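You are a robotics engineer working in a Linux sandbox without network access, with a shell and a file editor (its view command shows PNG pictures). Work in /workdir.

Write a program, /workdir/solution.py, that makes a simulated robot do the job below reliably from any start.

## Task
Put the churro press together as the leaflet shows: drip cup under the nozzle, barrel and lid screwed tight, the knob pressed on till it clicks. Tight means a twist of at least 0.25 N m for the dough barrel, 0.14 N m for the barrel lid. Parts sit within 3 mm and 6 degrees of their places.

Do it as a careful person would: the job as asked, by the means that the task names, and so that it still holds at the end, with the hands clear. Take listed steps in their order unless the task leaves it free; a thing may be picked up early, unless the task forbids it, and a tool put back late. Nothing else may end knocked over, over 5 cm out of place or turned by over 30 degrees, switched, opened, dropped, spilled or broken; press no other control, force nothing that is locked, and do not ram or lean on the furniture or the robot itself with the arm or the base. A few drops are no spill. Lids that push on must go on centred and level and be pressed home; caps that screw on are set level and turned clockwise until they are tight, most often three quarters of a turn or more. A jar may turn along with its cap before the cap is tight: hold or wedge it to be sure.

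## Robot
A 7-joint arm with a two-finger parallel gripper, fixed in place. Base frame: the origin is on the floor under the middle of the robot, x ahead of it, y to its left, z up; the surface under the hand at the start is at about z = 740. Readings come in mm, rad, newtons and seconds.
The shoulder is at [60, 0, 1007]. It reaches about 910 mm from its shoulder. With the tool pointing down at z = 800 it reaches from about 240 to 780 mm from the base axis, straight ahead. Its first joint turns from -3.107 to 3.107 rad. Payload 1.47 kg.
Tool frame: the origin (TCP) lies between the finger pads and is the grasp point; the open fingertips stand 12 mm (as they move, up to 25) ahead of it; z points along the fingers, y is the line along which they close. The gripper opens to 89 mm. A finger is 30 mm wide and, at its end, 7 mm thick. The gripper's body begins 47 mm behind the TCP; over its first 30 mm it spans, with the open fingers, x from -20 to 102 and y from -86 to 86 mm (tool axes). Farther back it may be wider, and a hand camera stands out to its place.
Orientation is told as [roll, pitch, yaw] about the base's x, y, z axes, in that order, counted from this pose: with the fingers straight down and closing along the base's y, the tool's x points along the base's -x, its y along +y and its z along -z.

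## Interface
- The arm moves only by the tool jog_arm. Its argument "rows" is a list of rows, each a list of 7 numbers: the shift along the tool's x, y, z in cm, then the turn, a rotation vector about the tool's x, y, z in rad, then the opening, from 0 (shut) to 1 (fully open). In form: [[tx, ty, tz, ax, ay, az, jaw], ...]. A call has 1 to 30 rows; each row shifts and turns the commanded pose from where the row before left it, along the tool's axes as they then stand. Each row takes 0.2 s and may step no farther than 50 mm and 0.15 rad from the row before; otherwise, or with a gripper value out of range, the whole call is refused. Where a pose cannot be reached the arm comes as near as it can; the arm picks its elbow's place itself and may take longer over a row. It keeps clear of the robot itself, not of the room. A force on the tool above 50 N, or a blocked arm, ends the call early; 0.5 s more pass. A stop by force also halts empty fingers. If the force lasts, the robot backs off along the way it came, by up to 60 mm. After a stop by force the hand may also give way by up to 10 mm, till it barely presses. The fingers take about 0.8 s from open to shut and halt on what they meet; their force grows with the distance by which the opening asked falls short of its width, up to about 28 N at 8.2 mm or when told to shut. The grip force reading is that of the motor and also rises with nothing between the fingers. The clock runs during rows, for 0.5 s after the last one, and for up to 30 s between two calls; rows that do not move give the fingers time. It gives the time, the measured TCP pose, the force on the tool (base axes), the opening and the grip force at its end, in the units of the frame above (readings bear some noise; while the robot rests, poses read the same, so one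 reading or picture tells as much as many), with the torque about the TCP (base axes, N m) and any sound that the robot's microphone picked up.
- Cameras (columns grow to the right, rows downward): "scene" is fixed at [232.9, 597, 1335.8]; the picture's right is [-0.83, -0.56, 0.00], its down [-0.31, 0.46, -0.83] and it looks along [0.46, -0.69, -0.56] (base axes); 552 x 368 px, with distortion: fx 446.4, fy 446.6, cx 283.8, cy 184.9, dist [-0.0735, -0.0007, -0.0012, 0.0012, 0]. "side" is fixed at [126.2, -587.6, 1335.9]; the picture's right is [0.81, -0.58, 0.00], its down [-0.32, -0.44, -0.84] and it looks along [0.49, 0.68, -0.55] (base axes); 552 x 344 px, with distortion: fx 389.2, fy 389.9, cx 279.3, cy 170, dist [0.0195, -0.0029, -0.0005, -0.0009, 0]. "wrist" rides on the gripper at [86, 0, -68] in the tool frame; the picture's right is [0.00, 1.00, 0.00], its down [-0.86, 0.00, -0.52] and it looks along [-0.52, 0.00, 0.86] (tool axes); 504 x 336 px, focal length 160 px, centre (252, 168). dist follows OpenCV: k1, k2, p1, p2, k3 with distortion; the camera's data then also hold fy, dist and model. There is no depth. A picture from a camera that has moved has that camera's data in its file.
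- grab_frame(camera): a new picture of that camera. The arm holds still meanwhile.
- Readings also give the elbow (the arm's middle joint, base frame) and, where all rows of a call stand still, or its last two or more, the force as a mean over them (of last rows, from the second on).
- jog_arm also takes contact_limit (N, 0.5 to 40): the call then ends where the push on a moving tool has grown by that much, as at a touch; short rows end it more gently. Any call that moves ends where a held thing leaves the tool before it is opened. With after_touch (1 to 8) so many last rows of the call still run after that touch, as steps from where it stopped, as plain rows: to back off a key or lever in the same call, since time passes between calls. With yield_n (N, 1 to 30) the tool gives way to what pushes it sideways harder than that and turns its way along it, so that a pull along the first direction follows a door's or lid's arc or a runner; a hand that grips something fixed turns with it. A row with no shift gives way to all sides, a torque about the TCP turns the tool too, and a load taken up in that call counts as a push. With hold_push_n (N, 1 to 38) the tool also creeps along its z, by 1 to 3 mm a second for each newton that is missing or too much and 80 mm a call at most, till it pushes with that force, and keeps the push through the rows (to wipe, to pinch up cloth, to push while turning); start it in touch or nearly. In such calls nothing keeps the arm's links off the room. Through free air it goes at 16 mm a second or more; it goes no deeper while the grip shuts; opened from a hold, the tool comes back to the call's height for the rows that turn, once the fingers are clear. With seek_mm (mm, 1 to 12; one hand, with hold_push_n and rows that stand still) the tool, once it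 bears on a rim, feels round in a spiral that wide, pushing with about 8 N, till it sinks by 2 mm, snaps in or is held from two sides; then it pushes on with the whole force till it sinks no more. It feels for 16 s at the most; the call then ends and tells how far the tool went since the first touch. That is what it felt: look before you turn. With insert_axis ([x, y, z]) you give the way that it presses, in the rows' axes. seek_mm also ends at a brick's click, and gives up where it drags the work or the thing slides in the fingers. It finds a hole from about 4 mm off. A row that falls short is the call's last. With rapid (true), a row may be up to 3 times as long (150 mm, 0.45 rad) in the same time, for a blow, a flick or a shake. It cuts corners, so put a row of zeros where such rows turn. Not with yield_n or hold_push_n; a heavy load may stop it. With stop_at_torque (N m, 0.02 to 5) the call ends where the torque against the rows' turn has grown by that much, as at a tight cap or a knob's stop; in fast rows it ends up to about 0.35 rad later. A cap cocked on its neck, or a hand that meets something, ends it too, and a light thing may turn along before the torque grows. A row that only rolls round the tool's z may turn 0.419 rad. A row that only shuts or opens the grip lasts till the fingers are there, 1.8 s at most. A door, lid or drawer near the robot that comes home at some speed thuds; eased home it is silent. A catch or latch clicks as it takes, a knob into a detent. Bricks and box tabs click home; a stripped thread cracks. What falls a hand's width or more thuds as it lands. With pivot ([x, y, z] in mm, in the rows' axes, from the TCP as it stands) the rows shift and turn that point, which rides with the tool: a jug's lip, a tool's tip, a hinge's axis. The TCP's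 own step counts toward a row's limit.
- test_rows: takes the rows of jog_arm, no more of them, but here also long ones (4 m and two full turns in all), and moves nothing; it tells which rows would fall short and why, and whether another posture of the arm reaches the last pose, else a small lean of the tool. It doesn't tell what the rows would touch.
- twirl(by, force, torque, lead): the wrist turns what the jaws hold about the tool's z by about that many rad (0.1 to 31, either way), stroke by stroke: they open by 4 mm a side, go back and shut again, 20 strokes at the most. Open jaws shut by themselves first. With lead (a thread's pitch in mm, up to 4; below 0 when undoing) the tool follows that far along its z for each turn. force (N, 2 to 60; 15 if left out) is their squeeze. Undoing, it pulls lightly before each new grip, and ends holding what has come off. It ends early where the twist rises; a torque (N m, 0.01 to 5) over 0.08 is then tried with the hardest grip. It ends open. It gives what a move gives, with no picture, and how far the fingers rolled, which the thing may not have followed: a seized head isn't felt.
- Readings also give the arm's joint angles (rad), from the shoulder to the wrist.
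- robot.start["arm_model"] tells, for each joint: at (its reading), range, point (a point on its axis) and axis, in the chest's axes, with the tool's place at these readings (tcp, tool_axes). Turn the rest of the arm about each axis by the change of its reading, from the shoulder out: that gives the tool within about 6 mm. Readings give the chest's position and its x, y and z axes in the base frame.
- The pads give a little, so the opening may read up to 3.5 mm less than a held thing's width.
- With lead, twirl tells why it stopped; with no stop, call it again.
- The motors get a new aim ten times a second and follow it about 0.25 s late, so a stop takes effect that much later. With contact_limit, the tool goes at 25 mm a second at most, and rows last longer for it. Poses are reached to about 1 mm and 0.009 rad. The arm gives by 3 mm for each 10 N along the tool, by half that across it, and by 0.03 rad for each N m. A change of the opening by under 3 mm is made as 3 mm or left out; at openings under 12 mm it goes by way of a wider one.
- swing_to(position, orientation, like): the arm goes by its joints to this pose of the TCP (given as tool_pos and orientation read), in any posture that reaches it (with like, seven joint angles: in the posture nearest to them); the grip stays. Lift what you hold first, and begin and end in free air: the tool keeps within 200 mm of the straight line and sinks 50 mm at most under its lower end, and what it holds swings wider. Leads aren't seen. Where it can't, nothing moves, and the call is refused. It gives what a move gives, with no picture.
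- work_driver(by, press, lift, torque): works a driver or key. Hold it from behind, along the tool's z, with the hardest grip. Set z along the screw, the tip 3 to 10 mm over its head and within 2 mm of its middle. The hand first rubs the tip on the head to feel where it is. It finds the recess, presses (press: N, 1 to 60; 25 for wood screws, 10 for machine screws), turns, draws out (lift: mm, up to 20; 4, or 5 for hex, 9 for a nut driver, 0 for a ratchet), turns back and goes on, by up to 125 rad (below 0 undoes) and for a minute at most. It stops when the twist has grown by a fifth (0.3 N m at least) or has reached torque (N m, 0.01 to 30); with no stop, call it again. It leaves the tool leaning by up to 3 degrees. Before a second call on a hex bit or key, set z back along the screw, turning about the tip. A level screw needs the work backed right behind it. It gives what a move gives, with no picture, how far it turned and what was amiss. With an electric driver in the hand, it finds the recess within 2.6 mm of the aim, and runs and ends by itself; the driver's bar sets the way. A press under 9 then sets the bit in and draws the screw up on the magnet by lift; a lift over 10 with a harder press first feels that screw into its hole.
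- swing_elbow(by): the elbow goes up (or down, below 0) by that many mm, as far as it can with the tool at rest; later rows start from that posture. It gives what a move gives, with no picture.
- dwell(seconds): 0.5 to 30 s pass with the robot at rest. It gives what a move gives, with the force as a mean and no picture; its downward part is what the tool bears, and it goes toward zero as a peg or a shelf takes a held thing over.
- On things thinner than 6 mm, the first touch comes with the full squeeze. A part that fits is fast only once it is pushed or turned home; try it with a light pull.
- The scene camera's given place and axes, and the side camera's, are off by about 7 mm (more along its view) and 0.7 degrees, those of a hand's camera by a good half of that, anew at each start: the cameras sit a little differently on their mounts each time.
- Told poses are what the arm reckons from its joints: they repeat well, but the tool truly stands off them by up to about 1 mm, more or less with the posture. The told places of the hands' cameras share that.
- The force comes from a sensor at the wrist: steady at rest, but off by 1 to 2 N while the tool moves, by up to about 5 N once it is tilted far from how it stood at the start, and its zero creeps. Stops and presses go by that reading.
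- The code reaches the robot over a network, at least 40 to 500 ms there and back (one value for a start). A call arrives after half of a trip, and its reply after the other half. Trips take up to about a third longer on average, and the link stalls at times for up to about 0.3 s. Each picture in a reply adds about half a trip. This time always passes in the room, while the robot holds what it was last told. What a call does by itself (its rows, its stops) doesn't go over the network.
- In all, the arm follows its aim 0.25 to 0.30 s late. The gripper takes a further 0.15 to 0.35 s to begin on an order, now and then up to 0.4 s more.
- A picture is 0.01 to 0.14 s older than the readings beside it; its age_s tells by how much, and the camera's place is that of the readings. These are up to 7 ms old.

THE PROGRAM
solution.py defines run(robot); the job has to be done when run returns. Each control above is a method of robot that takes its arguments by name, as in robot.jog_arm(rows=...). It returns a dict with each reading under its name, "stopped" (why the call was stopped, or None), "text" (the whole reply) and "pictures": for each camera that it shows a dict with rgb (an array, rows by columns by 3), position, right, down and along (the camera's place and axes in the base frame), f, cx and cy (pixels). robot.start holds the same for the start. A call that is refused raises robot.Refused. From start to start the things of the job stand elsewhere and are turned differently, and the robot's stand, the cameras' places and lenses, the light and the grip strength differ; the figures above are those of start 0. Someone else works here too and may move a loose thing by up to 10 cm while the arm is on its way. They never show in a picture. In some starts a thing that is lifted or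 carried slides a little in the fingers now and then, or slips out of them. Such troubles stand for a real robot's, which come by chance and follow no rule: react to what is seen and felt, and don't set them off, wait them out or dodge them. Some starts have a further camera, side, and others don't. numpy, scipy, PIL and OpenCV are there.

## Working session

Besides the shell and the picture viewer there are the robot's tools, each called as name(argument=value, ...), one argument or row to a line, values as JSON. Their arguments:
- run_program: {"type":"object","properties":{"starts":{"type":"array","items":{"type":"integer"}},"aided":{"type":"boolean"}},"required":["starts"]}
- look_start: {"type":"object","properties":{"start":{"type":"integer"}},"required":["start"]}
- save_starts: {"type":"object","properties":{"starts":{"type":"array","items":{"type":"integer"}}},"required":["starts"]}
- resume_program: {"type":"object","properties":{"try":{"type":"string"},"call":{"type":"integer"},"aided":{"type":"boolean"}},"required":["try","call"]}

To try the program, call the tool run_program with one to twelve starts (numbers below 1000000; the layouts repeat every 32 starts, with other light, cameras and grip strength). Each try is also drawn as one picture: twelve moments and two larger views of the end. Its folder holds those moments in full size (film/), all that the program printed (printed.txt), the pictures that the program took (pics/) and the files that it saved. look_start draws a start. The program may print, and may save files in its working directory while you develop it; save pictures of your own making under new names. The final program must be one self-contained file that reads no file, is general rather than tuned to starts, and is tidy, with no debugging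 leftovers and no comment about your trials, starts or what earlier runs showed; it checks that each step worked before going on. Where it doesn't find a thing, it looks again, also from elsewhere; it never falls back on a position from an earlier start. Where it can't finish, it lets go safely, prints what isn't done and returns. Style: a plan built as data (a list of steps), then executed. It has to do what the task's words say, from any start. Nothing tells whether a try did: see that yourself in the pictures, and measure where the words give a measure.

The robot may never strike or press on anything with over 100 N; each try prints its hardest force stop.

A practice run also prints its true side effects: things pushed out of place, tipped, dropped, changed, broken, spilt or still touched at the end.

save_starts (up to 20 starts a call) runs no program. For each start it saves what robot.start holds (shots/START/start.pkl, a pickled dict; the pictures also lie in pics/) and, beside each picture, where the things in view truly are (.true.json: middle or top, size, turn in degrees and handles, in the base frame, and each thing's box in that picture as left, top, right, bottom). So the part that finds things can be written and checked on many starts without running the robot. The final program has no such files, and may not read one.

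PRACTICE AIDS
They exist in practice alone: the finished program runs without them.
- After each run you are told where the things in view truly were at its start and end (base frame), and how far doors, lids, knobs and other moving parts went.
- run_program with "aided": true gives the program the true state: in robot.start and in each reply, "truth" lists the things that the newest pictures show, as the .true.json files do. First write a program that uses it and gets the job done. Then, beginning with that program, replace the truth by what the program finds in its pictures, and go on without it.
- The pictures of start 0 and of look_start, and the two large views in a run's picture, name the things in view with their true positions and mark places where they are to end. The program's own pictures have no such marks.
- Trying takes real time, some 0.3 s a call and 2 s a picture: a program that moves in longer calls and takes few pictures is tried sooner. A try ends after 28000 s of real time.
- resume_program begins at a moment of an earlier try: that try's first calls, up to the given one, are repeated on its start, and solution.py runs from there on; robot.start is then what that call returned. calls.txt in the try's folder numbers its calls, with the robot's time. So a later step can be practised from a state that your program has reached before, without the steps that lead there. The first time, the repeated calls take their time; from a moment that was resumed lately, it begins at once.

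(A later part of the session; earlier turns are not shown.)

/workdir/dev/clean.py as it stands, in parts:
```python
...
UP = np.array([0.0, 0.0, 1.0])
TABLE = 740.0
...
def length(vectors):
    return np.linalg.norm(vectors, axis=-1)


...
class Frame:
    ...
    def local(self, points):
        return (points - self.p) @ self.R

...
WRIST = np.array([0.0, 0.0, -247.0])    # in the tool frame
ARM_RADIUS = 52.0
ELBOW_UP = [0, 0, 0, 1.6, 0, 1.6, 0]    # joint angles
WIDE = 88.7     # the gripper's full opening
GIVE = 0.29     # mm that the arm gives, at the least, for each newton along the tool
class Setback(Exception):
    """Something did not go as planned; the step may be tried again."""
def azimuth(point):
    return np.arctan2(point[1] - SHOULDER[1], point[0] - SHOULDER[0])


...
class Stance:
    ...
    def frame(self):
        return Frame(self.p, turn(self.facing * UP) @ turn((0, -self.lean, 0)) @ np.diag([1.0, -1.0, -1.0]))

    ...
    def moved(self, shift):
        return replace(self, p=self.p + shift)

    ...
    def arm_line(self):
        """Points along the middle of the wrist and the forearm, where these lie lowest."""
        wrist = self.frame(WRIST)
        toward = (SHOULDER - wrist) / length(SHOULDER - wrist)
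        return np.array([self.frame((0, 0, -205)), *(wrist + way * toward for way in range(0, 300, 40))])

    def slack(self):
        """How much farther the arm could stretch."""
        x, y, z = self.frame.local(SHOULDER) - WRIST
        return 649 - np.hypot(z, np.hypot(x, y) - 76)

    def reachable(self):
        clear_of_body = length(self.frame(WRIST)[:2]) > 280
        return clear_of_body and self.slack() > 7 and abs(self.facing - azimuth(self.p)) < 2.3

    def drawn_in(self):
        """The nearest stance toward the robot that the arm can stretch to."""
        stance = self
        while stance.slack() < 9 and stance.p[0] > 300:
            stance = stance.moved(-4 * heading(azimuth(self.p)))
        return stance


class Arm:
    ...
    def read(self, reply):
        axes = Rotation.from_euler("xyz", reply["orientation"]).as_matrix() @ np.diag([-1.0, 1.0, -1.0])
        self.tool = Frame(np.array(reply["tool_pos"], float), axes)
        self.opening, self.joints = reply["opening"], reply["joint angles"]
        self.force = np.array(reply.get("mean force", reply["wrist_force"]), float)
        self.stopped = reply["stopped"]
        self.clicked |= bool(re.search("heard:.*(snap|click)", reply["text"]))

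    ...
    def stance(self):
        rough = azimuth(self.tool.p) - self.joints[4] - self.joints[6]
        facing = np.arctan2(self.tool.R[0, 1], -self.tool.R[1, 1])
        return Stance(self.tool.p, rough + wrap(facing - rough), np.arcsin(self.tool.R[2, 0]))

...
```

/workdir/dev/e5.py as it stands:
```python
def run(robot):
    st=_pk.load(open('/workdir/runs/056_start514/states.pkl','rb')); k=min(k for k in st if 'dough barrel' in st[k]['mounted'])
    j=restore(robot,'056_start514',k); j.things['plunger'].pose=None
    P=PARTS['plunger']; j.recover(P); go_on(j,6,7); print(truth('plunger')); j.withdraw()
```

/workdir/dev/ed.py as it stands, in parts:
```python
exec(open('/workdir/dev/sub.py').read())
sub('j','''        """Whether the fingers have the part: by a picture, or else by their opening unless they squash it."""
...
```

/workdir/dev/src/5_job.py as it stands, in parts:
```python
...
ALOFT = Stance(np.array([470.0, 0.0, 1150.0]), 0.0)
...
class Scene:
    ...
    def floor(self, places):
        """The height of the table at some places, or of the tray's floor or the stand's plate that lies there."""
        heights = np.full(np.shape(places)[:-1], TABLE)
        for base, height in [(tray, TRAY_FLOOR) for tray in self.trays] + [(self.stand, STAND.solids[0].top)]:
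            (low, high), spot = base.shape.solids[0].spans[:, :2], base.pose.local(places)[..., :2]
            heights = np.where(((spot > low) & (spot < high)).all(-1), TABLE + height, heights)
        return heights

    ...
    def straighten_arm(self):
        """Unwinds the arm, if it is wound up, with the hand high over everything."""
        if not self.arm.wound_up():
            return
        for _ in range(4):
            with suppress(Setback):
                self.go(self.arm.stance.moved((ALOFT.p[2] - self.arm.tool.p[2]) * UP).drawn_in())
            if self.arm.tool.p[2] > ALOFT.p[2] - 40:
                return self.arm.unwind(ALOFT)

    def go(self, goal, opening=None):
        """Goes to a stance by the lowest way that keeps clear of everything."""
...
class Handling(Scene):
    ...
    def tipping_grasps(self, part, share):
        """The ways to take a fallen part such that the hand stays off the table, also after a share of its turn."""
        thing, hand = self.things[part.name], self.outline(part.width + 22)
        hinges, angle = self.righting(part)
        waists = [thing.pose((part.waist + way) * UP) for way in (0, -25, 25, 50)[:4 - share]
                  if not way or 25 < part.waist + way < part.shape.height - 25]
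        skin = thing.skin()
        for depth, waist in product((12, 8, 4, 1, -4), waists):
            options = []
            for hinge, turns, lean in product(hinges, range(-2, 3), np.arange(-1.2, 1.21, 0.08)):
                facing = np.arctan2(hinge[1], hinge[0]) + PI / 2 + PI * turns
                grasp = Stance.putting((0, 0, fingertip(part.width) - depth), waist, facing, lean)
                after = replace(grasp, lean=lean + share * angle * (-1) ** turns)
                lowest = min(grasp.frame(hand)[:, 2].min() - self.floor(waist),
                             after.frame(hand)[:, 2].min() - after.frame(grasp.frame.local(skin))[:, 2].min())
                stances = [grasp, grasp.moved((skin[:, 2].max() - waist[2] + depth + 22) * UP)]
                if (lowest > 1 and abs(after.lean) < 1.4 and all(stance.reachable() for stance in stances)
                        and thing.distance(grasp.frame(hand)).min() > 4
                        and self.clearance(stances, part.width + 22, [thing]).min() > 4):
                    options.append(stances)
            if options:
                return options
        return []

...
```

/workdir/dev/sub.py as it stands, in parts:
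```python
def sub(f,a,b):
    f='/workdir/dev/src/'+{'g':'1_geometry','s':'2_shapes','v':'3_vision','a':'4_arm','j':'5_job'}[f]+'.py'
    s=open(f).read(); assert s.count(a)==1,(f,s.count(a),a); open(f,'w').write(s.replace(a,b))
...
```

```bash
cd /workdir; sed -n 200,420p runs/058_start514/log.txt | sed "s/\['hardest.*//" | grep -v "^#[0-9]* PIC" | cut -c1-230
```

```text
== find 
#139 jog_3  t598.7 [425.9, 411.9, 985.5] [0.002, 0.004, -0.96] F[0.0, 0.2, 0.6] o88.8 g0.0  
#140 jog_20  t603.4 [571.9, 191.0, 985.5] [0.002, 0.34, -3.138] F[0.1, -0.2, 0.7] o88.8 g0.1  
#141 jog_2  t604.5 [569.8, 189.8, 985.7] [0.003, 0.34, -3.138] F[0.2, -0.1, 0.5] o88.8 g0.0  
#143 jog_6  t606.7 [568.9, -0.8, 984.6] [-0.002, 0.346, -3.141] F[0.2, -0.2, 0.7] o88.8 g0.0  
#145 jog_6  t609.0 [569.7, -190.1, 984.6] [-0.005, 0.339, 3.136] F[0.2, -0.2, 0.6] o88.8 g0.0  
     search plunger FAILED 0.10/0.65
     search plunger FAILED 0.10/0.62 0.16/0.80 0.14/0.66 0.16/0.48 0.15/0.46
#147 jog_3  t615.8 [479.2, -190.1, 985.1] [0.003, 0.337, -3.136] F[0.2, -0.1, 0.7] o88.8 g0.1  
#149 jog_6  t617.9 [480.7, 0.0, 985.0] [-0.002, 0.341, 3.14] F[0.0, -0.2, 0.8] o88.8 g0.0  
#151 jog_6  t620.1 [479.8, 190.5, 984.5] [0.003, 0.34, 3.14] F[0.0, 0.0, 0.7] o88.8 g0.1  
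     search plunger FAILED 0.10/0.57 0.14/0.56
     search plunger ok 0.14/0.55 0.13/0.56 0.19/0.45 0.17/0.46 0.12/0.34 0.26/0.22 [ 643.9 -400.3  769.8] y-87.6 tilt99.1  err[ 224.5 -736.3    3.7] true[420.0, 418.0, 753.0] y-161 tilt96
== examine plunger
#153 jog_17  t631.2 [650.7, -294.4, 984.3] [0.002, 0.0, 1.344] F[0.1, 0.2, 0.8] o88.8 g0.0  
#154 jog_3  t632.4 [649.9, -293.4, 930.8] [0.002, 0.0, 1.344] F[0.2, 0.2, 0.7] o88.8 g0.0  
#156 jog_12  t635.8 [621.8, -306.5, 930.1] [-0.002, 0.003, 2.643] F[0.3, 0.3, 0.7] o88.8 g0.0  
#158 jog_12  t639.0 [626.5, -337.0, 930.0] [0.0, 0.002, -2.344] F[0.3, 0.3, 0.7] o88.8 g0.1  
     study plunger FAILED 0.11/0.64 [ 655.9 -400.1  769.1] y-87.2 tilt98.1 d[12.1  0.2 -0.7] err[ 230.9 -736.1    4.4] true[420.0, 418.0, 753.0] y-161 tilt96
== find 
#160 jog_3  t642.7 [626.8, -336.8, 985.0] [0.002, 0.002, -2.346] F[0.1, 0.3, 0.6] o88.8 g0.1  
#161 jog_9  t645.2 [569.9, -189.9, 985.4] [0.0, 0.339, -3.14] F[0.1, 0.0, 0.7] o88.8 g0.0  
#162 jog_2  t646.2 [570.1, -190.2, 985.5] [0.0, 0.337, -3.14] F[0.1, 0.1, 0.8] o88.8 g0.1  
#164 jog_6  t648.4 [569.6, 1.3, 984.8] [0.002, 0.337, -3.138] F[0.2, -0.1, 0.8] o88.8 g0.1  
#166 jog_6  t650.5 [570.3, 189.5, 985.8] [-0.002, 0.337, 3.138] F[0.2, 0.1, 0.8] o88.8 g0.0  
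     search plunger FAILED 0.21/0.63
     search plunger ok 0.21/0.64 0.14/0.72 0.13/0.65 0.12/0.43 [834.6 127.6 742.7] y0.0 tilt3.8  err[ 410.8 -286.2   72.5] true[420.0, 418.0, 753.0] y-161 tilt96
== examine plunger
#168 jog_11  t660.1 [718.2, 133.6, 990.3] [-0.004, 0.002, 2.009] F[0.2, 0.5, 0.9] o88.8 g0.1  
#170 jog_12  t663.4 [723.2, 113.1, 989.5] [-0.002, 0.003, -2.974] F[0.0, 0.2, 0.6] o88.8 g0.1  
#172 jog_12  t666.8 [725.1, 92.3, 989.6] [-0.002, -0.006, -1.669] F[0.3, 0.3, 0.7] o88.8 g0.1  
     study plunger FAILED 0.07/0.17 [775.5 193.6 829.1] y-50.6 tilt89.0 d[-59.1  66.   86.4] err[ 410.5 -286.5   77.5] true[420.0, 418.0, 753.0] y-161 tilt96
== find 
#174 jog_14  t672.0 [569.6, 190.8, 984.6] [0.0, 0.339, 3.14] F[0.2, 0.0, 0.7] o88.8 g0.2  
#176 jog_5  t674.0 [569.8, 190.2, 1150.2] [-0.002, 0.339, 3.14] F[0.2, 0.0, 0.6] o88.8 g0.1  
#177 swin0 {'position': [470.0, 0.0, 1150.0], 'orientation': [0.0, 0.0, 3.141592653589793], 'like': [0, 0, 0, 1.6, 0, 1.6, 0]} t676.1 [470.0, -0.5, 1150.1] [0.002, 0.002, -3.138] F[0.1, 0.3, 0.9] o88.8 g0.0  
#178 jog_6  t678.0 [570.1, 0.3, 984.7] [-0.002, 0.335, 3.135] F[0.0, -0.1, 0.8] o88.8 g0.1  
#180 jog_6  t680.3 [569.9, -190.3, 984.9] [0.004, 0.342, -3.138] F[0.1, 0.0, 0.8] o88.8 g0.0  
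     search plunger FAILED 
     search plunger FAILED 0.15/0.81 0.14/0.66 0.13/0.31
#182 jog_4  t687.8 [480.0, -189.4, 985.0] [-0.005, 0.34, 3.14] F[0.1, 0.0, 0.8] o88.8 g0.1  
#184 jog_6  t689.9 [480.2, 0.0, 985.3] [-0.002, 0.341, 3.14] F[0.1, 0.1, 0.8] o88.8 g0.0  
#186 jog_6  t692.0 [480.2, 189.8, 984.4] [0.002, 0.34, -3.141] F[-0.1, -0.2, 0.5] o88.8 g0.1  
     search plunger FAILED 0.08/0.61 0.12/0.45
     search plunger FAILED 0.14/0.59 0.13/0.45 0.14/0.49 0.12/0.45
#188 jog_5  t699.7 [619.4, 189.4, 985.7] [0.002, 0.34, -3.141] F[-0.1, -0.2, 0.6] o88.8 g0.0  
#190 jog_6  t701.9 [619.6, -0.6, 985.2] [0.0, 0.34, 3.142] F[0.0, 0.1, 0.7] o88.8 g0.2  
#192 jog_6  t704.0 [619.3, -190.3, 984.4] [0.0, 0.34, 3.142] F[0.0, -0.1, 0.7] o88.8 g0.1  
     search plunger FAILED 
     search plunger FAILED 0.14/0.84 0.13/0.81 0.15/0.71 0.16/0.51
!!!! SETBACK the plunger is not found
== recover plunger
#194 jog_1  t712.9 [619.4, -189.8, 984.7] [0.0, 0.34, -3.141] F[-0.08, -0.11, 0.79] o88.8 g0.1  
#195 jog_4  t714.5 [619.7, -189.6, 1015.3] [0.0, 0.34, -3.141] F[0.1, 0.0, 0.6] o88.8 g0.1  
== measure_stand 
== present plunger
== pick plunger
== find 
#196 jog_3  t715.9 [569.9, -190.5, 984.5] [0.0, 0.34, -3.141] F[0.0, 0.0, 0.7] o88.8 g0.1  
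#198 jog_6  t718.9 [570.2, 0.3, 985.1] [0.0, 0.34, -3.141] F[-0.1, -0.1, 0.6] o88.8 g0.1  
#200 jog_6  t721.0 [570.4, 189.2, 985.0] [0.002, 0.34, -3.141] F[0.0, -0.1, 0.7] o88.8 g0.1  
     search plunger FAILED 0.31/0.81 0.26/0.63 0.14/0.56 0.18/0.46 0.08/0.64
     search plunger ok 0.32/0.81 0.22/0.51 0.17/0.57 0.17/0.46 0.09/0.62 0.16/0.82 [442.  360.6 743.1] y-0.0 tilt4.0  err[ 24.1 -62.8  72.9] true[420.0, 418.0, 753.0] y-161 tilt96
== examine plunger
#202 jog_7  t731.6 [423.1, 369.1, 990.4] [0.0, 0.0, 2.583] F[-0.2, 0.3, 0.5] o88.8 g0.1  
#204 jog_12  t734.9 [425.3, 337.6, 990.3] [-0.003, 0.001, -2.391] F[-0.2, 0.3, 0.6] o88.8 g0.0  
#206 jog_12  t738.3 [455.6, 332.7, 990.4] [-0.002, 0.003, -1.094] F[0.1, 0.3, 0.6] o88.8 g0.1  
     study plunger FAILED 0.08/0.35 [444.3 366.9 743.4] y0.0 tilt8.1 d[2.3 6.3 0.3] err[ 27.2 -62.4  72.5] true[420.0, 418.0, 753.0] y-161 tilt96
== find 
#208 jog_5  t742.4 [455.0, 334.2, 1150.1] [-0.002, 0.003, -1.096] F[0.0, 0.3, 0.5] o88.8 g0.0  
#209 swin0 {'position': [470.0, 0.0, 1150.0], 'orientation': [0.0, 0.0, 3.141592653589793], 'like': [0, 0, 0, 1.6, 0, 1.6, 0]} t745.3 [469.9, 0.8, 1150.0] [0.002, -0.005, -3.141] F[0.0, 0.4, 0.7] o88.8 g0.1  
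#210 jog_8  t748.4 [571.0, 188.4, 985.5] [0.0, 0.342, 3.14] F[0.1, -0.1, 0.8] o88.8 g0.1  
#212 jog_6  t751.2 [569.7, 1.6, 985.7] [0.0, 0.342, 3.14] F[-0.1, 0.0, 0.7] o88.8 g0.0  
#214 jog_6  t753.4 [570.4, -191.1, 984.3] [-0.002, 0.342, 3.14] F[0.0, 0.0, 0.7] o88.8 g0.1  
     search plunger FAILED 0.17/0.55 0.16/0.46 0.07/0.64
     search plunger ok 0.17/0.55 0.19/0.49 0.08/0.61 0.14/0.83 0.16/0.64 0.17/0.42 [ 829.1 -249.2  744.7] y0.0 tilt3.1  err[ 404.8 -666.    74.6] true[420.0, 418.0, 753.0] y-161 tilt96
== examine plunger
#216 jog_15  t766.2 [702.4, -187.0, 990.5] [0.004, 0.0, 1.531] F[-0.1, 0.2, 0.6] o88.8 g0.1  
#218 jog_12  t769.6 [698.2, -206.6, 990.8] [-0.002, 0.007, 2.827] F[-0.1, 0.3, 0.6] o88.8 g0.1  
#220 jog_12  t773.0 [689.6, -226.3, 990.7] [-0.002, -0.002, -2.156] F[0.0, 0.2, 0.7] o88.8 g0.0  
     study plunger FAILED 0.10/0.22 [ 749.8 -221.1  841. ] y165.4 tilt95.2 d[-79.3  28.   96.3] err[ 407.  -668.9   80.4] true[420.0, 418.0, 753.0] y-161 tilt96
== find 
#222 jog_10  t778.1 [569.6, -190.1, 985.4] [0.002, 0.342, 3.14] F[0.1, -0.1, 0.7] o88.8 g0.1  
#224 jog_6  t781.0 [569.6, -0.7, 985.2] [0.002, 0.342, 3.14] F[0.1, 0.0, 0.8] o88.8 g0.0  
#226 jog_6  t783.1 [568.9, 190.7, 984.9] [-0.002, 0.335, -3.138] F[0.1, -0.1, 0.8] o88.8 g0.0  
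     search plunger FAILED 0.17/0.44 0.10/0.64
     search plunger FAILED 0.16/0.44 0.09/0.64 0.14/0.84 0.15/0.62 0.14/0.43
#228 jog_3  t791.9 [479.5, 189.9, 984.7] [-0.003, 0.339, -3.14] F[0.5, -0.1, 0.8] o88.8 g0.0  
#230 jog_6  t794.8 [480.9, 1.0, 985.6] [0.002, 0.346, 3.138] F[0.1, 0.1, 0.9] o88.8 g0.1  
#232 jog_6  t796.9 [479.6, -190.4, 984.7] [-0.004, 0.338, 3.14] F[0.2, 0.0, 0.8] o88.8 g0.1  
     search plunger FAILED 0.14/0.47 0.05/0.61 0.12/0.57
     search plunger ok 0.16/0.53 0.10/0.61 0.11/0.60 0.07/0.45 0.35/0.60 0.17/0.49 [444.6 355.4 761.5] y-67.1 tilt96.5  err[-7.7 13.3 -0.9] true[420.0, 418.0, 753.0] y-161 tilt96
== examine plunger
#234 jog_16  t809.9 [388.3, 441.5, 982.5] [0.007, 0.003, 2.728] F[0.1, 0.5, 0.9] o88.8 g0.1  
#235 jog_3  t811.2 [389.1, 441.5, 923.1] [-0.004, -0.003, 2.728] F[0.3, 0.3, 0.7] o88.8 g0.0  
#237 jog_12  t814.5 [396.4, 412.6, 921.7] [-0.002, 0.002, -2.255] F[0.2, 0.3, 0.7] o88.8 g0.1  
#239 jog_12  t817.9 [427.0, 411.2, 923.2] [0.0, -0.002, -0.958] F[0.0, 0.5, 0.5] o88.8 g0.0  
     study plunger ok 0.27/0.36 [444.5 357.5 760.9] y-67.9 tilt94.6 d[-0.   2.1 -0.6] err[-5.9 16.4  1.2] true[420.0, 418.0, 753.0] y-161 tilt96
== turn_up plunger
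== take plunger
#241 jog_7  t824.6 [427.2, 411.5, 1149.2] [0.0, -0.002, -0.958] F[0.4, 0.2, 0.7] o88.8 g0.0  
#242 swin0 {'position': [470.0, 0.0, 1150.0], 'orientation': [0.0, 0.0, 3.141592653589793], 'like': [0, 0, 0, 1.6, 0, 1.6, 0]} t826.8 [470.2, -0.4, 1150.2] [-0.003, 0.0, 3.135] F[0.1, 0.2, 0.6] o88.8 g0.1  
#243 jog_18  t831.2 [416.3, 420.2, 1148.5] [-0.002, 0.293, -1.187] F[0.3, 0.5, 0.6] o88.8 g0.1  
#244 jog_6  t833.1 [420.4, 420.3, 945.1] [0.004, 0.302, -1.19] F[0.3, 0.6, 0.9] o32.3 g0.0  
     confirm plunger ok 0.28/0.44 0.22/0.17 0.22/0.41 0.32/0.63 0.39/0.60 0.39/0.60 [451.9 342.4 761.5] y-66.2 tilt94.6 d[  7.3 -15.1   0.7] err[-0.8  0.4  1.8] true[420.0, 418.0, 753.0] y-161 tilt96
#246 jog_7  t836.8 [424.5, 404.9, 828.4] [0.002, -0.32, -1.169] F[0.2, 0.0, 0.6] o32.3 g0.0  
     confirm plunger ok 0.57/0.50 0.20/0.17 0.22/0.33 0.23/0.39 0.35/0.39 0.36/0.36 [452.7 341.8 760.7] y-65.7 tilt94.6 d[ 0.9 -0.6 -0.8] err[-0.6 -0.5  1. ] true[420.0, 418.0, 753.0] y-161 tilt96
#248 jog_14 {'contact_limit': 5.0} t840.9 [425.1, 403.9, 771.9] [0.002, -0.318, -1.169] F[0.2, 0.1, 0.6] o32.3 g0.1  
#249 jog_2  t842.0 [424.2, 404.7, 773.3] [0.002, -0.318, -1.161] F[0.2, 0.1, 0.7] o32.3 g0.0  
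#250 jog_1  t843.4 [424.7, 405.1, 773.4] [-0.007, -0.321, -1.159] F[-0.05, 0.27, 0.61] o10.1 g28.4  
#251 jog_4  t844.9 [424.4, 405.2, 797.9] [0.002, -0.316, -1.161] F[0.2, 0.1, -0.6] o10.1 g27.7  
     confirm plunger ok 0.45/0.72 0.46/0.68 0.46/0.67 0.43/0.62 0.45/0.72 0.44/0.68 [450.4 347.8 787.2] y-61.5 tilt95.5 d[-2.   4.3  1.1] err[-2.3  5.2  1.2] true[419.0, 418.0, 778.0] y-160 tilt96
== put_down 
#253 jog_9  t849.0 [423.7, 405.5, 883.8] [0.002, -0.316, -1.161] F[0.1, 0.2, -0.5] o10.1 g27.6  
#254 jog_19  t854.1 [456.7, 288.5, 884.5] [0.006, 1.37, -2.503] F[0.5, -0.3, -0.1] o10.1 g28.5  
#255 jog_2  t855.2 [455.7, 288.8, 865.5] [0.007, 1.37, -2.501] F[0.6, -0.5, 0.3] o10.1 g27.7  
     confirm plunger ok 0.52/0.69 0.47/0.69 0.48/0.68 0.33/0.57 0.33/0.63 0.17/0.61 [471.3 298.4 803.1] y35.8 tilt0.7 d[ 0.3 -0.2  0.1] err[-0.6 -1.2  4.1] true[471.0, 300.0, 882.0] y154 tilt0
#257 jog_7  t857.7 [455.3, 288.4, 808.5] [0.007, 1.37, -2.501] F[0.5, -0.4, 0.2] o10.1 g28.2  
#258 jog_9 {'contact_limit': 3.0} t859.3 [455.3, 288.3, 806.9] [0.007, 1.37, -2.501] F[0.7, -0.3, 1.7] o10.1 g27.8 stopped in row 5: the force on the tool changed by as much as was asked; the commanded pose now lies on the row's l
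== let_go 
#259 jog_1  t860.8 [455.3, 288.3, 806.9] [0.007, 1.37, -2.501] F[0.51, -0.39, 1.4] o26.0 g0.0  
#260 jog_15  t864.5 [455.7, 289.0, 970.8] [0.007, 1.37, -2.501] F[0.4, -0.5, 1.1] o26.0 g0.0  
== examine plunger
#261 jog_5  t866.3 [456.1, 288.9, 1151.0] [0.005, 1.37, -2.501] F[0.5, -0.3, 1.2] o26.0 g0.1  
#262 swin0 {'position': [470.0, 0.0, 1150.0], 'orientation': [0.0, 0.0, 3.141592653589793], 'like': [0, 0, 0, 1.6, 0, 1.6, 0]} t873.8 [470.0, -0.4, 1149.8] [-0.002, -0.003, 3.14] F[0.4, 0.5, 0.7] o26.0 g0.1  
#263 jog_9  t876.5 [450.3, 314.8, 987.0] [0.0, 0.0, 2.47] F[0.3, 0.3, 0.7] o88.8 g0.1  
#265 jog_12  t879.8 [449.2, 283.6, 987.4] [0.003, 0.004, -2.508] F[0.3, 0.4, 0.8] o88.8 g0.0  
#267 jog_12  t883.1 [477.7, 275.1, 987.2] [-0.002, -0.002, -1.209] F[0.3, 0.4, 0.8] o88.8 g0.0  
     study plunger ok 0.58/0.80 [471.4 299.9 740. ] y175.3 tilt0.0 d[ 0.9  1.3 -4.9] err[ 0.4 -0.1  0. ] true[471.0, 300.0, 823.0] y154 tilt0
== take plunger
#269 jog_12  t891.2 [468.5, 298.4, 946.0] [-0.004, 0.117, -2.513] F[0.4, 0.5, 0.8] o31.5 g0.0  
     confirm plunger ok 0.59/0.81 [471.4 299.3 739.2] y175.3 tilt0.0 d[ 0.  -0.5 -0.9] err[ 0.4 -0.7 -0.8] true[471.0, 300.0, 823.0] y154 tilt0
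#271 jog_2  t894.1 [469.0, 298.2, 946.2] [0.005, 0.119, -2.512] F[0.4, 0.4, 0.7] o31.5 g0.1  
     confirm plunger ok 0.59/0.80 [471.  299.4 738.2] y175.3 tilt0.0 d[-0.4  0.  -0.9] err[ 0.  -0.6 -1.8] true[471.0, 300.0, 823.0] y154 tilt0
#273 jog_2  t895.5 [469.1, 298.2, 946.2] [0.005, 0.119, -2.512] F[0.3, 0.5, 0.7] o31.5 g0.0  
#274 jog_2  t896.5 [468.5, 297.1, 946.1] [0.005, 0.119, -2.512] F[0.4, 0.4, 0.7] o31.5 g0.1  
#275 jog_16 {'contact_limit': 5.0} t900.4 [467.4, 296.9, 884.4] [0.005, 0.119, -2.512] F[0.3, 0.3, 0.7] o31.5 g0.0  
#276 jog_2  t901.5 [468.0, 297.7, 884.7] [0.005, 0.119, -2.512] F[0.3, 0.3, 0.8] o31.5 g0.2  
#277 jog_1  t902.9 [468.0, 297.7, 884.7] [0.005, 0.119, -2.512] F[0.29, 0.43, 0.77] o10.1 g27.8  
#278 jog_4  t904.4 [467.9, 297.4, 909.5] [-0.002, 0.122, -2.512] F[0.3, 0.3, -0.4] o10.1 g27.4  
     confirm plunger ok 0.57/0.77 0.56/0.78 0.54/0.80 0.48/0.79 0.43/0.78 0.40/0.79 [471.2 300.3 764.6] y36.1 tilt0.5 d[0.5 0.4 0.1] err[ 0.9  0.2 -0.4] true[471.0, 300.0, 848.0] y154 tilt0
#280 jog_8  t907.6 [468.0, 296.6, 1104.6] [-0.002, 0.122, -2.512] F[0.4, 0.4, -0.5] o10.1 g27.7  
#281 jog_16  t911.4 [670.3, -71.4, 1103.8] [0.005, 0.133, 3.023] F[0.5, 0.2, -0.3] o10.1 g28.0  
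#282 jog_2  t912.5 [669.8, -72.9, 1103.7] [0.0, 0.126, 3.021] F[0.3, 0.4, -0.4] o10.1 g27.3  
     confirm plunger ok 0.48/0.74 0.47/0.76 0.43/0.75 0.39/0.74 0.36/0.71 0.34/0.65 [674.8 -73.1 959.9] y-6.8 tilt0.5 d[ 0.4 -0.   0.7] err[ 1.4 -0.5  0.9] true[674.0, -73.0, 1042.0] y111 tilt0
     confirm press ok 0.35/0.53 [695.4 -76.  739.4] y175.1 tilt0.0 d[-1.   0.  -0.6] err[-1.5 -0.4 -0.6] true[679.0, -74.0, 787.0] y-95 tilt0
#284 jog_4  t914.6 [689.9, -75.1, 1085.1] [0.0, 0.124, 3.021] F[0.4, 0.2, -0.2] o10.1 g27.5  
     confirm plunger ok 0.51/0.83 0.51/0.83 0.48/0.83 0.45/0.83 0.42/0.84 0.39/0.80 [694.9 -75.2 941. ] y-6.8 tilt0.5 d[ 0.2 -0.1  0.7] err[ 1.5 -0.5  0. ] true[694.0, -75.0, 1024.0] y111 tilt0
#286 jog_2  t916.2 [692.2, -75.5, 1082.1] [0.0, 0.124, 3.021] F[0.2, 0.4, -0.2] o10.1 g27.8  
== insert plunger
#287 jog_8 {'contact_limit': 4.0} t918.5 [692.4, -75.8, 1072.7] [-0.005, 0.126, 3.021] F[0.0, -0.1, -0.6] o10.1 g28.3  
#288 jog_25 {'contact_limit': 4.0} t924.1 [692.3, -75.3, 973.9] [-0.007, 0.127, 3.021] F[0.3, 0.1, -0.3] o10.1 g28.4  
#289 jog_7 {'contact_limit': 4.0} t926.6 [692.8, -75.1, 968.6] [-0.007, 0.129, 3.021] F[0.4, 0.3, 1.1] o10.1 g28.0 stopped in row 7: the force on the tool changed by as much as was asked; the commanded pose now lies on the row's l
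== let_go 
#290 jog_1  t928.1 [692.8, -75.2, 968.6] [-0.005, 0.129, 3.021] F[0.42, 0.4, 0.9] o27.9 g0.1  
#291 jog_6  t929.9 [693.0, -75.0, 1022.1] [0.002, 0.126, 3.023] F[0.3, 0.3, 0.7] o27.9 g0.0  
== inspect plunger
#292 jog_3  t931.9 [661.6, -71.6, 1032.2] [0.005, 0.002, 3.021] F[0.4, 0.6, 0.7] o88.8 g0.0  
     confirm press ok 0.39/0.56 [696.1 -75.9 739.2] y175.5 tilt0.0 d[-0.3  0.1 -0.8] err[-0.9 -0.5 -0.8] true[679.0, -74.0, 787.0] y-95 tilt0
     confirm plunger ok 0.38/0.85 [696.4 -75.4 824.2] y-6.8 tilt0.3 d[ 0.4 -0.   0.2] err[ 0.1 -0.6  0.2] true[696.0, -75.0, 907.0] y111 tilt0
#294 jog_6  t934.1 [479.6, -1.2, 1060.6] [-0.003, 0.0, -3.138] F[0.6, 0.3, 0.8] o88.8 g0.0  
```

View /workdir/runs/058_start514/film/03_425s.png

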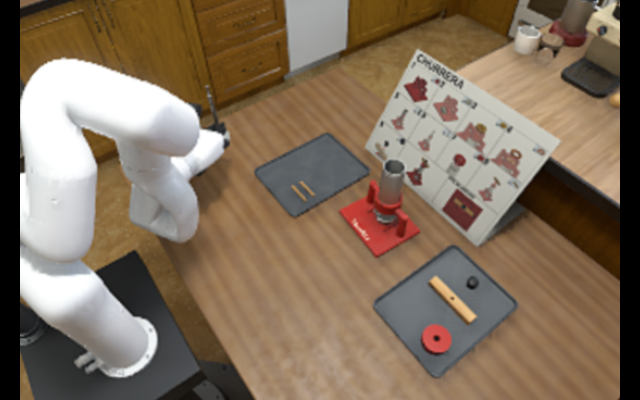

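```bash
cd /workdir; sed -n '/^#59 /p;/^#61 /p' runs/058_start514/log.txt; cat dev/harness.py; cat dev/sub.py; cat dev/build.sh dev/exp.sh; grep -n "^2[01][0-9]\b" runs/058_start514/calls.txt | cut -c1-200 | head -30
```

```text
#59 jog_7  t429.1 [457.3, 290.3, 800.0] [0.018, 1.325, -2.497] F[0.5, -0.5, 0.0] o9.7 g27.6 stopped in row 7: the arm was blocked (forearm on something outside); the commanded pose is now the measured one ['the forearm leant on something, up to 35 N', 'hardest press of base, trunk or arm so far: 33 N', 'stops so far: 1']
#61 jog_13  t432.7 [458.3, 289.8, 1147.0] [-0.016, 1.323, -2.531] F[0.3, -0.7, 1.1] o0.0 g23.0 stopped in row 12: the held thing left the tool; the commanded pose is now the measured one ['the forearm leant on something, up to 15 N', 'heard: thud', 'hardest press of base, trunk or arm so far: 33 N', 'stops so far: 1']


# ======================= development harness =======================
import pickle as _pk, time as _tm, traceback as _tb
np.set_printoptions(suppress=True,precision=1,linewidth=200)
_LOG=[]; _TR={}
def _brief(r):
    skip=('t:','tool_pos','orientation','wrist_force','moment','opening','finger_force','joint','elbow','chest','mean force','stopped')
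    ex=[l for l in r['text'].split('\n') if not l.startswith(skip)]
    return f"t{r['t']} {r['tool_pos']} {r['orientation']} F{r.get('mean force',r['wrist_force'])} o{r['opening']} g{r['finger_force']} {r['stopped'] or ''} {ex or ''}"
class _Robot:
    def __init__(s,r): s.r=r; s.start=r.start; s.Refused=r.Refused; s.n=0; s.last=r.start; s.shots=[]
    def __getattr__(s,name):
        def call(**kw):
            if _J: _ST[s.n]=_snap(_J[0])
            r=getattr(s.r,name)(**kw); s.n+=1
            for t in r.get('truth',[]) or []: _TR[t['name']]=t
            if name=='grab_frame':
                s.shots.append({'pictures':r['pictures'],'truth':r.get('truth'),'state':s.last,'rig':_snap(_J[0])['rig'] if _J else None,'call':s.n}); _say(f'#{s.n} PIC {len(s.shots)-1}')
            else:
                s.last=r; _say(f"#{s.n} {name[:4]}{len(kw.get('rows',[]))} {({k:v for k,v in kw.items() if k not in('rows','insert_axis')}) or ''} {_brief(r)}")
            return r
        return call
_F=open('log.txt','w')
def _say(*a): print(*a,file=_F,flush=True)
def _err(thing):
    t=_TR.get({'stand':'press stand','press':'press stand'}.get(thing.name,thing.name))
    if t is None or thing.pose is None: return ""
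    if not hasattr(thing.shape.solids[0],"top"): thing=replace(thing,shape=RING)
    c=thing.pose((18,0,47) if thing.name in('stand','press') else (0,0,thing.shape.height/2))
    return f"err{c-np.array(t['centre'])} true{t['centre']} y{t['yaw']:.0f} tilt{t['tilt']}"
def _enc(sh):
    N={k:v for k,v in globals().items() if isinstance(v,Shape)}
    def so(x):
        if isinstance(x,Mapped): return (so(x.solid),x.matrix,x.shift)
        return next((k,i) for k,v in N.items() for i,y in enumerate(v.solids) if y is x)
    return next((k for k,v in N.items() if v is sh),None) or ('STAND' if len(sh.solids)>1 else 'RING',[so(x) for x in sh.solids],sh.shiny)
def _wrap_sight(name):
    f=getattr(Sight,name)
    def g(self,views,thing,others,*a,**k):
        before=thing.pose; m=[]; me=Sight.merit
        def merit(s,v,t,o):
            x=me(s,v,t,o); m.append(f"{s.support(v,t,o):.2f}/{s.tint(v,t,o):.2f}"); return x
        Sight.merit=merit
        ok=f(self,views,thing,others,*a,**k); Sight.merit=me
        p=thing.pose
        _say(f"     {name} {thing.name} {'ok' if ok else 'FAILED'} {' '.join(m[:6])}",*([] if p is None else [p.p,f"y{np.degrees(p.yaw):.1f} tilt{np.degrees(p.tilt):.1f}",'' if before is None else f"d{p.p-before.p}",_err(thing)]))
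        _LOG.append((name,len(_R[0].shots)-1,len(views),thing.name,ok,mvec(self.mount),{t.name:(t.pose.p,t.pose.R,_enc(t.shape)) for t in [*others,thing] if t.pose is not None},None if before is None else (before.p,before.R)))
        return ok
    setattr(Sight,name,g)
def mvec(m): return np.r_[m.p,Rotation.from_matrix(m.R).as_rotvec()*100]
_wrap_sight('confirm'); _wrap_sight('search'); _wrap_sight('study')
def _wrap_job(name):
    f=getattr(Job,name)
    def g(self,*a,**k):
        _say(f"== {name} {getattr(a[0],'name','') if a else ''}"); return f(self,*a,**k)
    setattr(Job,name,g)
for _n in ('pick','present','insert','inspect','find','let_go','recover','turn_up','put_down','examine','take','coax','measure_stand'):
    if hasattr(Job,_n): _wrap_job(_n)
_J=[]; _ST={}
_ji=Job.__init__
def _jinit(s,*a): _ji(s,*a); _J[:]=[s]
Job.__init__=_jinit
def _snap(j):
    f=lambda p:None if p is None else (p.p,p.R)
    return dict(mount=f(j.sight.mount),things={n:f(t.pose) for n,t in j.things.items()},trays=[f(t.pose) for t in j.trays],leaflet=j.leaflet and f(j.leaflet.pose),
        measured=j.measured,mounted=[t.name for t in j.mounted],placed=j.placed and j.placed.name,held=j.held and j.held.name,grip=f(j.grip),clicked=j.arm.clicked,jaw=j.arm.jaw,rig=(np.mean([r.p for r in j.arm.rigs],0),Rotation.from_matrix([r.R for r in j.arm.rigs]).mean().as_matrix()),misread=j.misread)
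PARTS={s.part.name.split()[-1]:s.part for s in PLAN if s.part}
def restore(robot,run,call,st=None):
    st=st or _pk.load(open(f'/workdir/runs/{run}/states.pkl','rb'))[call]; F=lambda e:None if e is None else Frame(*e)
    robot.start=dict(robot.start); robot.start['pictures']=robot.grab_frame(camera='wrist')['pictures']
    if 'tool_pos' not in robot.start: robot.start.update({k:v for k,v in robot.dwell(seconds=.5).items() if k!='pictures'})
    j=Job(robot,PARTS.values()); j.sight.mount=F(st['mount']); j.arm.rigs=[F(st['rig'])]*30; j.misread=st.get('misread'); j.arm.jaw=st['jaw']
    for n,e in st['things'].items(): j.things[n].pose=F(e)
    j.trays=[Thing('tray',TRAY,F(e)) for e in st['trays']]; j.leaflet=st['leaflet'] and Thing('leaflet',LEAFLET,F(st['leaflet']))
    j.measured=st['measured']; j.arm.clicked=st['clicked']; j.grip=F(st['grip']); j.mounted=[j.things[n] for n in st['mounted']]
    j.placed=j.things.get(st['placed']); j.held=j.things.get(st['held'])
    for p in PARTS.values():
        if j.things[p.name] in j.press(): j.things[p.name].shape=p.fitted or p.shape
    return j
def go_on(job,first,last=99):
    for step in PLAN[first:last]:
        if not carry_out(job,step,(Setback,job.arm.robot.Refused)): print('gave up',step.what); return False
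    return True
def truth(n):
    t=next(v for k,v in _TR.items() if k.endswith(n)); return t['centre'],t['tilt']
_si=Setback.__init__
def _sinit(s,*a): _say('!!!! SETBACK',*a); Exception.__init__(s,*a)
Setback.__init__=_sinit
_run=run; _R=[None]
def run(robot):
    r=_R[0]=_Robot(robot); t0=_tm.process_time()
    try: _run(r)
    except Exception: _say(_tb.format_exc()); print(_tb.format_exc()[-600:])
    finally:
        _pk.dump(r.shots,open('shots.pkl','wb')); _pk.dump(_LOG,open('fits.pkl','wb')); _pk.dump(_ST,open('states.pkl','wb')); _pk.dump(robot.start,open('start.pkl','wb'))
        print('calls',r.n,'pics',len(r.shots),'cpu',round(_tm.process_time()-t0))
def sub(f,a,b):
    f='/workdir/dev/src/'+{'g':'1_geometry','s':'2_shapes','v':'3_vision','a':'4_arm','j':'5_job'}[f]+'.py'
    s=open(f).read(); assert s.count(a)==1,(f,s.count(a),a); open(f,'w').write(s.replace(a,b))
def cut(f,a,b,new):
    p='/workdir/dev/src/'+{'g':'1_geometry','s':'2_shapes','v':'3_vision','a':'4_arm','j':'5_job'}[f]+'.py'
    s=open(p).read(); i=s.index(a); j=s.index(b,i) if b else len(s); open(p,'w').write(s[:i]+new+s[j:])
#!/bin/bash
cd /workdir; cat dev/src/[0-9]*.py > dev/clean.py
if [ "$1" = final ]; then cp dev/clean.py solution.py; else cat dev/clean.py dev/harness.py > solution.py; fi
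python -c "import ast;ast.parse(open('solution.py').read())" && python -m pyflakes dev/clean.py 2>/dev/null; wc -l solution.py
#!/bin/bash
# usage: dev/exp.sh file.py  -> clean + file (defines run) + harness
cd /workdir; cat dev/src/[0-9]*.py $1 dev/harness.py > solution.py
200:200 409.1 s jog_arm
201:201 412.6 s jog_arm
202:202 413.6 s jog_arm
203:203 414.7 s jog_arm
204:204 416.1 s jog_arm
205:205 417.6 s jog_arm
206:206 417.8 s grab_frame
207:207 421.1 s jog_arm
208:208 425.2 s jog_arm
209:209 426.6 s jog_arm
210:210 426.8 s grab_frame
211:211 429.1 s jog_arm
212:212 429.2 s grab_frame
213:213 432.7 s jog_arm
214:214 435.9 s swing_to
215:215 437.3 s jog_arm
216:216 437.5 s grab_frame
217:217 440.9 s jog_arm
218:218 442.6 s jog_arm
219:219 447.8 s jog_arm
```

```bash
cd /workdir; cat > /tmp/ed1.py <<'EOF'
exec(open('/workdir/dev/sub.py').read())
sub('a','''ARM_RADIUS = 52.0
''','''ARM_RADIUS = 52.0
WRIST_ROOM = 145.0      # how high the wrist has to stay over the table, as its housing may hang down
''')
sub('a','''        clear_of_body = length(self.frame(WRIST)[:2]) > 280
        return clear_of_body and self.slack() > 7 and abs(self.facing - azimuth(self.p)) < 2.3
''','''        wrist = self.frame(WRIST)
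        clear = length(wrist[:2]) > 280 and wrist[2] > TABLE + WRIST_ROOM
        return clear and self.slack() > 7 and abs(self.facing - azimuth(self.p)) < 2.3
''')
sub('j','''                self.go(self.arm.stance.moved((ALOFT.p[2] - self.arm.tool.p[2]) * UP).drawn_in())
''','''                self.go(self.arm.stance.moved((ALOFT.p[2] - self.arm.tool.p[2]) * UP).drawn_in())
            if "left the tool" in (self.arm.stopped or ""):
                raise Setback(f"the arm was stopped: {self.arm.stopped}")
''')
sub('j','''                lowest = min(grasp.frame(hand)[:, 2].min() - self.floor(waist),
                             after.frame(hand)[:, 2].min() - after.frame(grasp.frame.local(skin))[:, 2].min())
''','''                bottom = after.frame(grasp.frame.local(skin))[:, 2].min()
                lowest = min(grasp.frame(hand)[:, 2].min() - self.floor(waist), after.frame(hand)[:, 2].min() - bottom,
                             after.frame(WRIST)[2] - WRIST_ROOM - bottom)
''')
EOF
python /tmp/ed1.py; dev/build.sh; cat dev/top.py; (time python dev/top.py plunger '[2,5,8,12]' 1) 2>&1 | tail -20
```

```text
1988 solution.py
__name__='x'
exec(open('/workdir/dev/mock.py').read())
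PARTS={s.part.name.split()[-1]:s.part for s in PLAN if s.part}
def lying(job,P,home,rng):
    t=job.things[P.name]; others=[o for o in job.obstacles() if o is not t]
    for _ in range(100):
        yaw=rng.uniform(0,2*PI); p=home+np.r_[rng.normal(0,30,2),0]+ (20 if P.shape is PLUNGER else 25)*heading(yaw); best=None
        for tilt in (np.arange(1.4,1.75,.02) if P.shape is PLUNGER else np.arange(1.44,1.72,.02)):
            t.pose=Frame(p,turn(yaw*UP)@turn((0,tilt,0))); 
            sk=t.pose(np.vstack([circle(z*UP,s.radius,3)[0] for s in P.shape.solids for z in np.arange(s.bottom,s.top+.1,4)]))
            fl=job.floor(sk)
            for tr in job.trays: fl=np.where(tr.distance(np.c_[sk[:,:2],np.full(len(sk),TABLE+5)])<=0,TABLE+12,fl)
            pose=Frame(p+(fl-sk[:,2]).max()*UP,t.pose.R); com=pose((45 if P.shape is PLUNGER else 55)*UP)[2]
            if best is None or com<best[0]: best=com,pose
        t.pose=best[1]
        if min(o.distance(t.skin()).min() for o in others if o not in job.trays)>0: return yaw
rng=np.random.default_rng(int(sys.argv[3])); P=PARTS[sys.argv[1]]; res=[]; t0=time.time()
for k in eval(sys.argv[2]):
    job,r,_=mock_run(k,upto=[s.part for s in PLAN].index(P)); t=job.things[P.name]; home=t.pose.p.copy()
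    for i in range(12):
        yaw=lying(job,P,home,rng); ok=[]
        for share in (1,0):
            try: job.best_grasp(P,lambda:job.tipping_grasps(P,share)); ok.append(share); break
            except Setback: pass
        res.append(ok[0] if ok else -1)
        if not ok: print('  none',k,t.pose.p,round(np.degrees(yaw)),round(t.pose.tilt,2))
print(P.name,{v:res.count(v) for v in (1,0,-1)},round(time.time()-t0))
  none 5 [729.21 263.51 766.39] 295 1.7
  none 8 [669.94  24.11 762.12] 302 1.68
plunger {1: 28, 0: 18, -1: 2} 75

real	1m15.319s
user	1m15.245s
sys	0m0.104s
```

```bash
cd /workdir; dev/exp.sh dev/e5.py
```

```text
(no output)
```

resume_program(
  try="055_start514",
  call=152,
  aided=true,
)

```text
start 514: the program ran to its end; ended at 495 s after 96 calls; force stops 0; side effects: none; picture: runs/059_start514/film.png
truly, at the start (base frame, mm): press stand middle [679.0, -74.0, 787.0], turned -95.0 degrees; drip cup middle [572.0, -281.0, 753.0], turned -91.0 degrees; star nozzle middle [585.0, 205.0, 753.0], turned -90.0 degrees; sealing ring middle [585.0, 118.0, 755.0], turned -90.0 degrees; plunger middle [705.0, 115.0, 827.0], turned -90.0 degrees; cross handle middle [662.0, -328.0, 753.0], turned -91.0 degrees; dough barrel middle [705.0, 200.0, 799.0], turned -90.0 degrees; barrel lid middle [571.0, -368.0, 753.0], turned -91.0 degrees; top knob middle [729.0, -329.0, 756.0], turned -91.0 degrees; grey parts tray middle [645.0, 160.0, 746.0], turned -90.0 degrees
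truly, at the end (base frame, mm): press stand middle [679.0, -74.0, 787.0], turned -95.0 degrees; drip cup middle [696.0, -76.0, 763.0], turned -39.0 degrees; plunger middle [696.0, -75.0, 907.0], turned -165.0 degrees; cross handle middle [662.0, -328.0, 753.0], turned -91.0 degrees; dough barrel middle [696.0, -76.0, 879.0], turned -131.0 degrees; barrel lid middle [571.0, -368.0, 753.0], turned -91.0 degrees; top knob middle [729.0, -329.0, 756.0], turned -91.0 degrees; grey parts tray middle [645.0, 160.0, 746.0], turned -90.0 degrees
([696.0, -75.0, 907.0], 0)
calls 96 pics 27 cpu 20
```

```bash
cd /workdir; dev/build.sh; python dev/mock.py 'range(32)' 2>&1 | tail -5; cp -r dev/src dev/src_060
```

```text
1988 solution.py
27 | n166 t306 cpu11 | cup:pick c5 o70 l0.30 | slid0 0.3 | lid:pick c6 o72 l0.00
28 | n166 t303 cpu9 | cup:pick c5 o70 l0.30 | slid0 0.3 | lid:pick c7 o72 l0.00
29 | n175 t326 cpu11 | cup:pick c5 o70 l0.30 | slid15 0.3 | lid:pick c6 o72 l0.00
30 | n166 t303 cpu11 | cup:pick c5 o70 l0.30 | slid0 0.3 | lid:pick c6 o72 l0.00
31 | n166 t308 cpu12 | cup:pick c5 o70 l0.30 | slid0 0.3 | lid:pick c6 o72 l0.00
```

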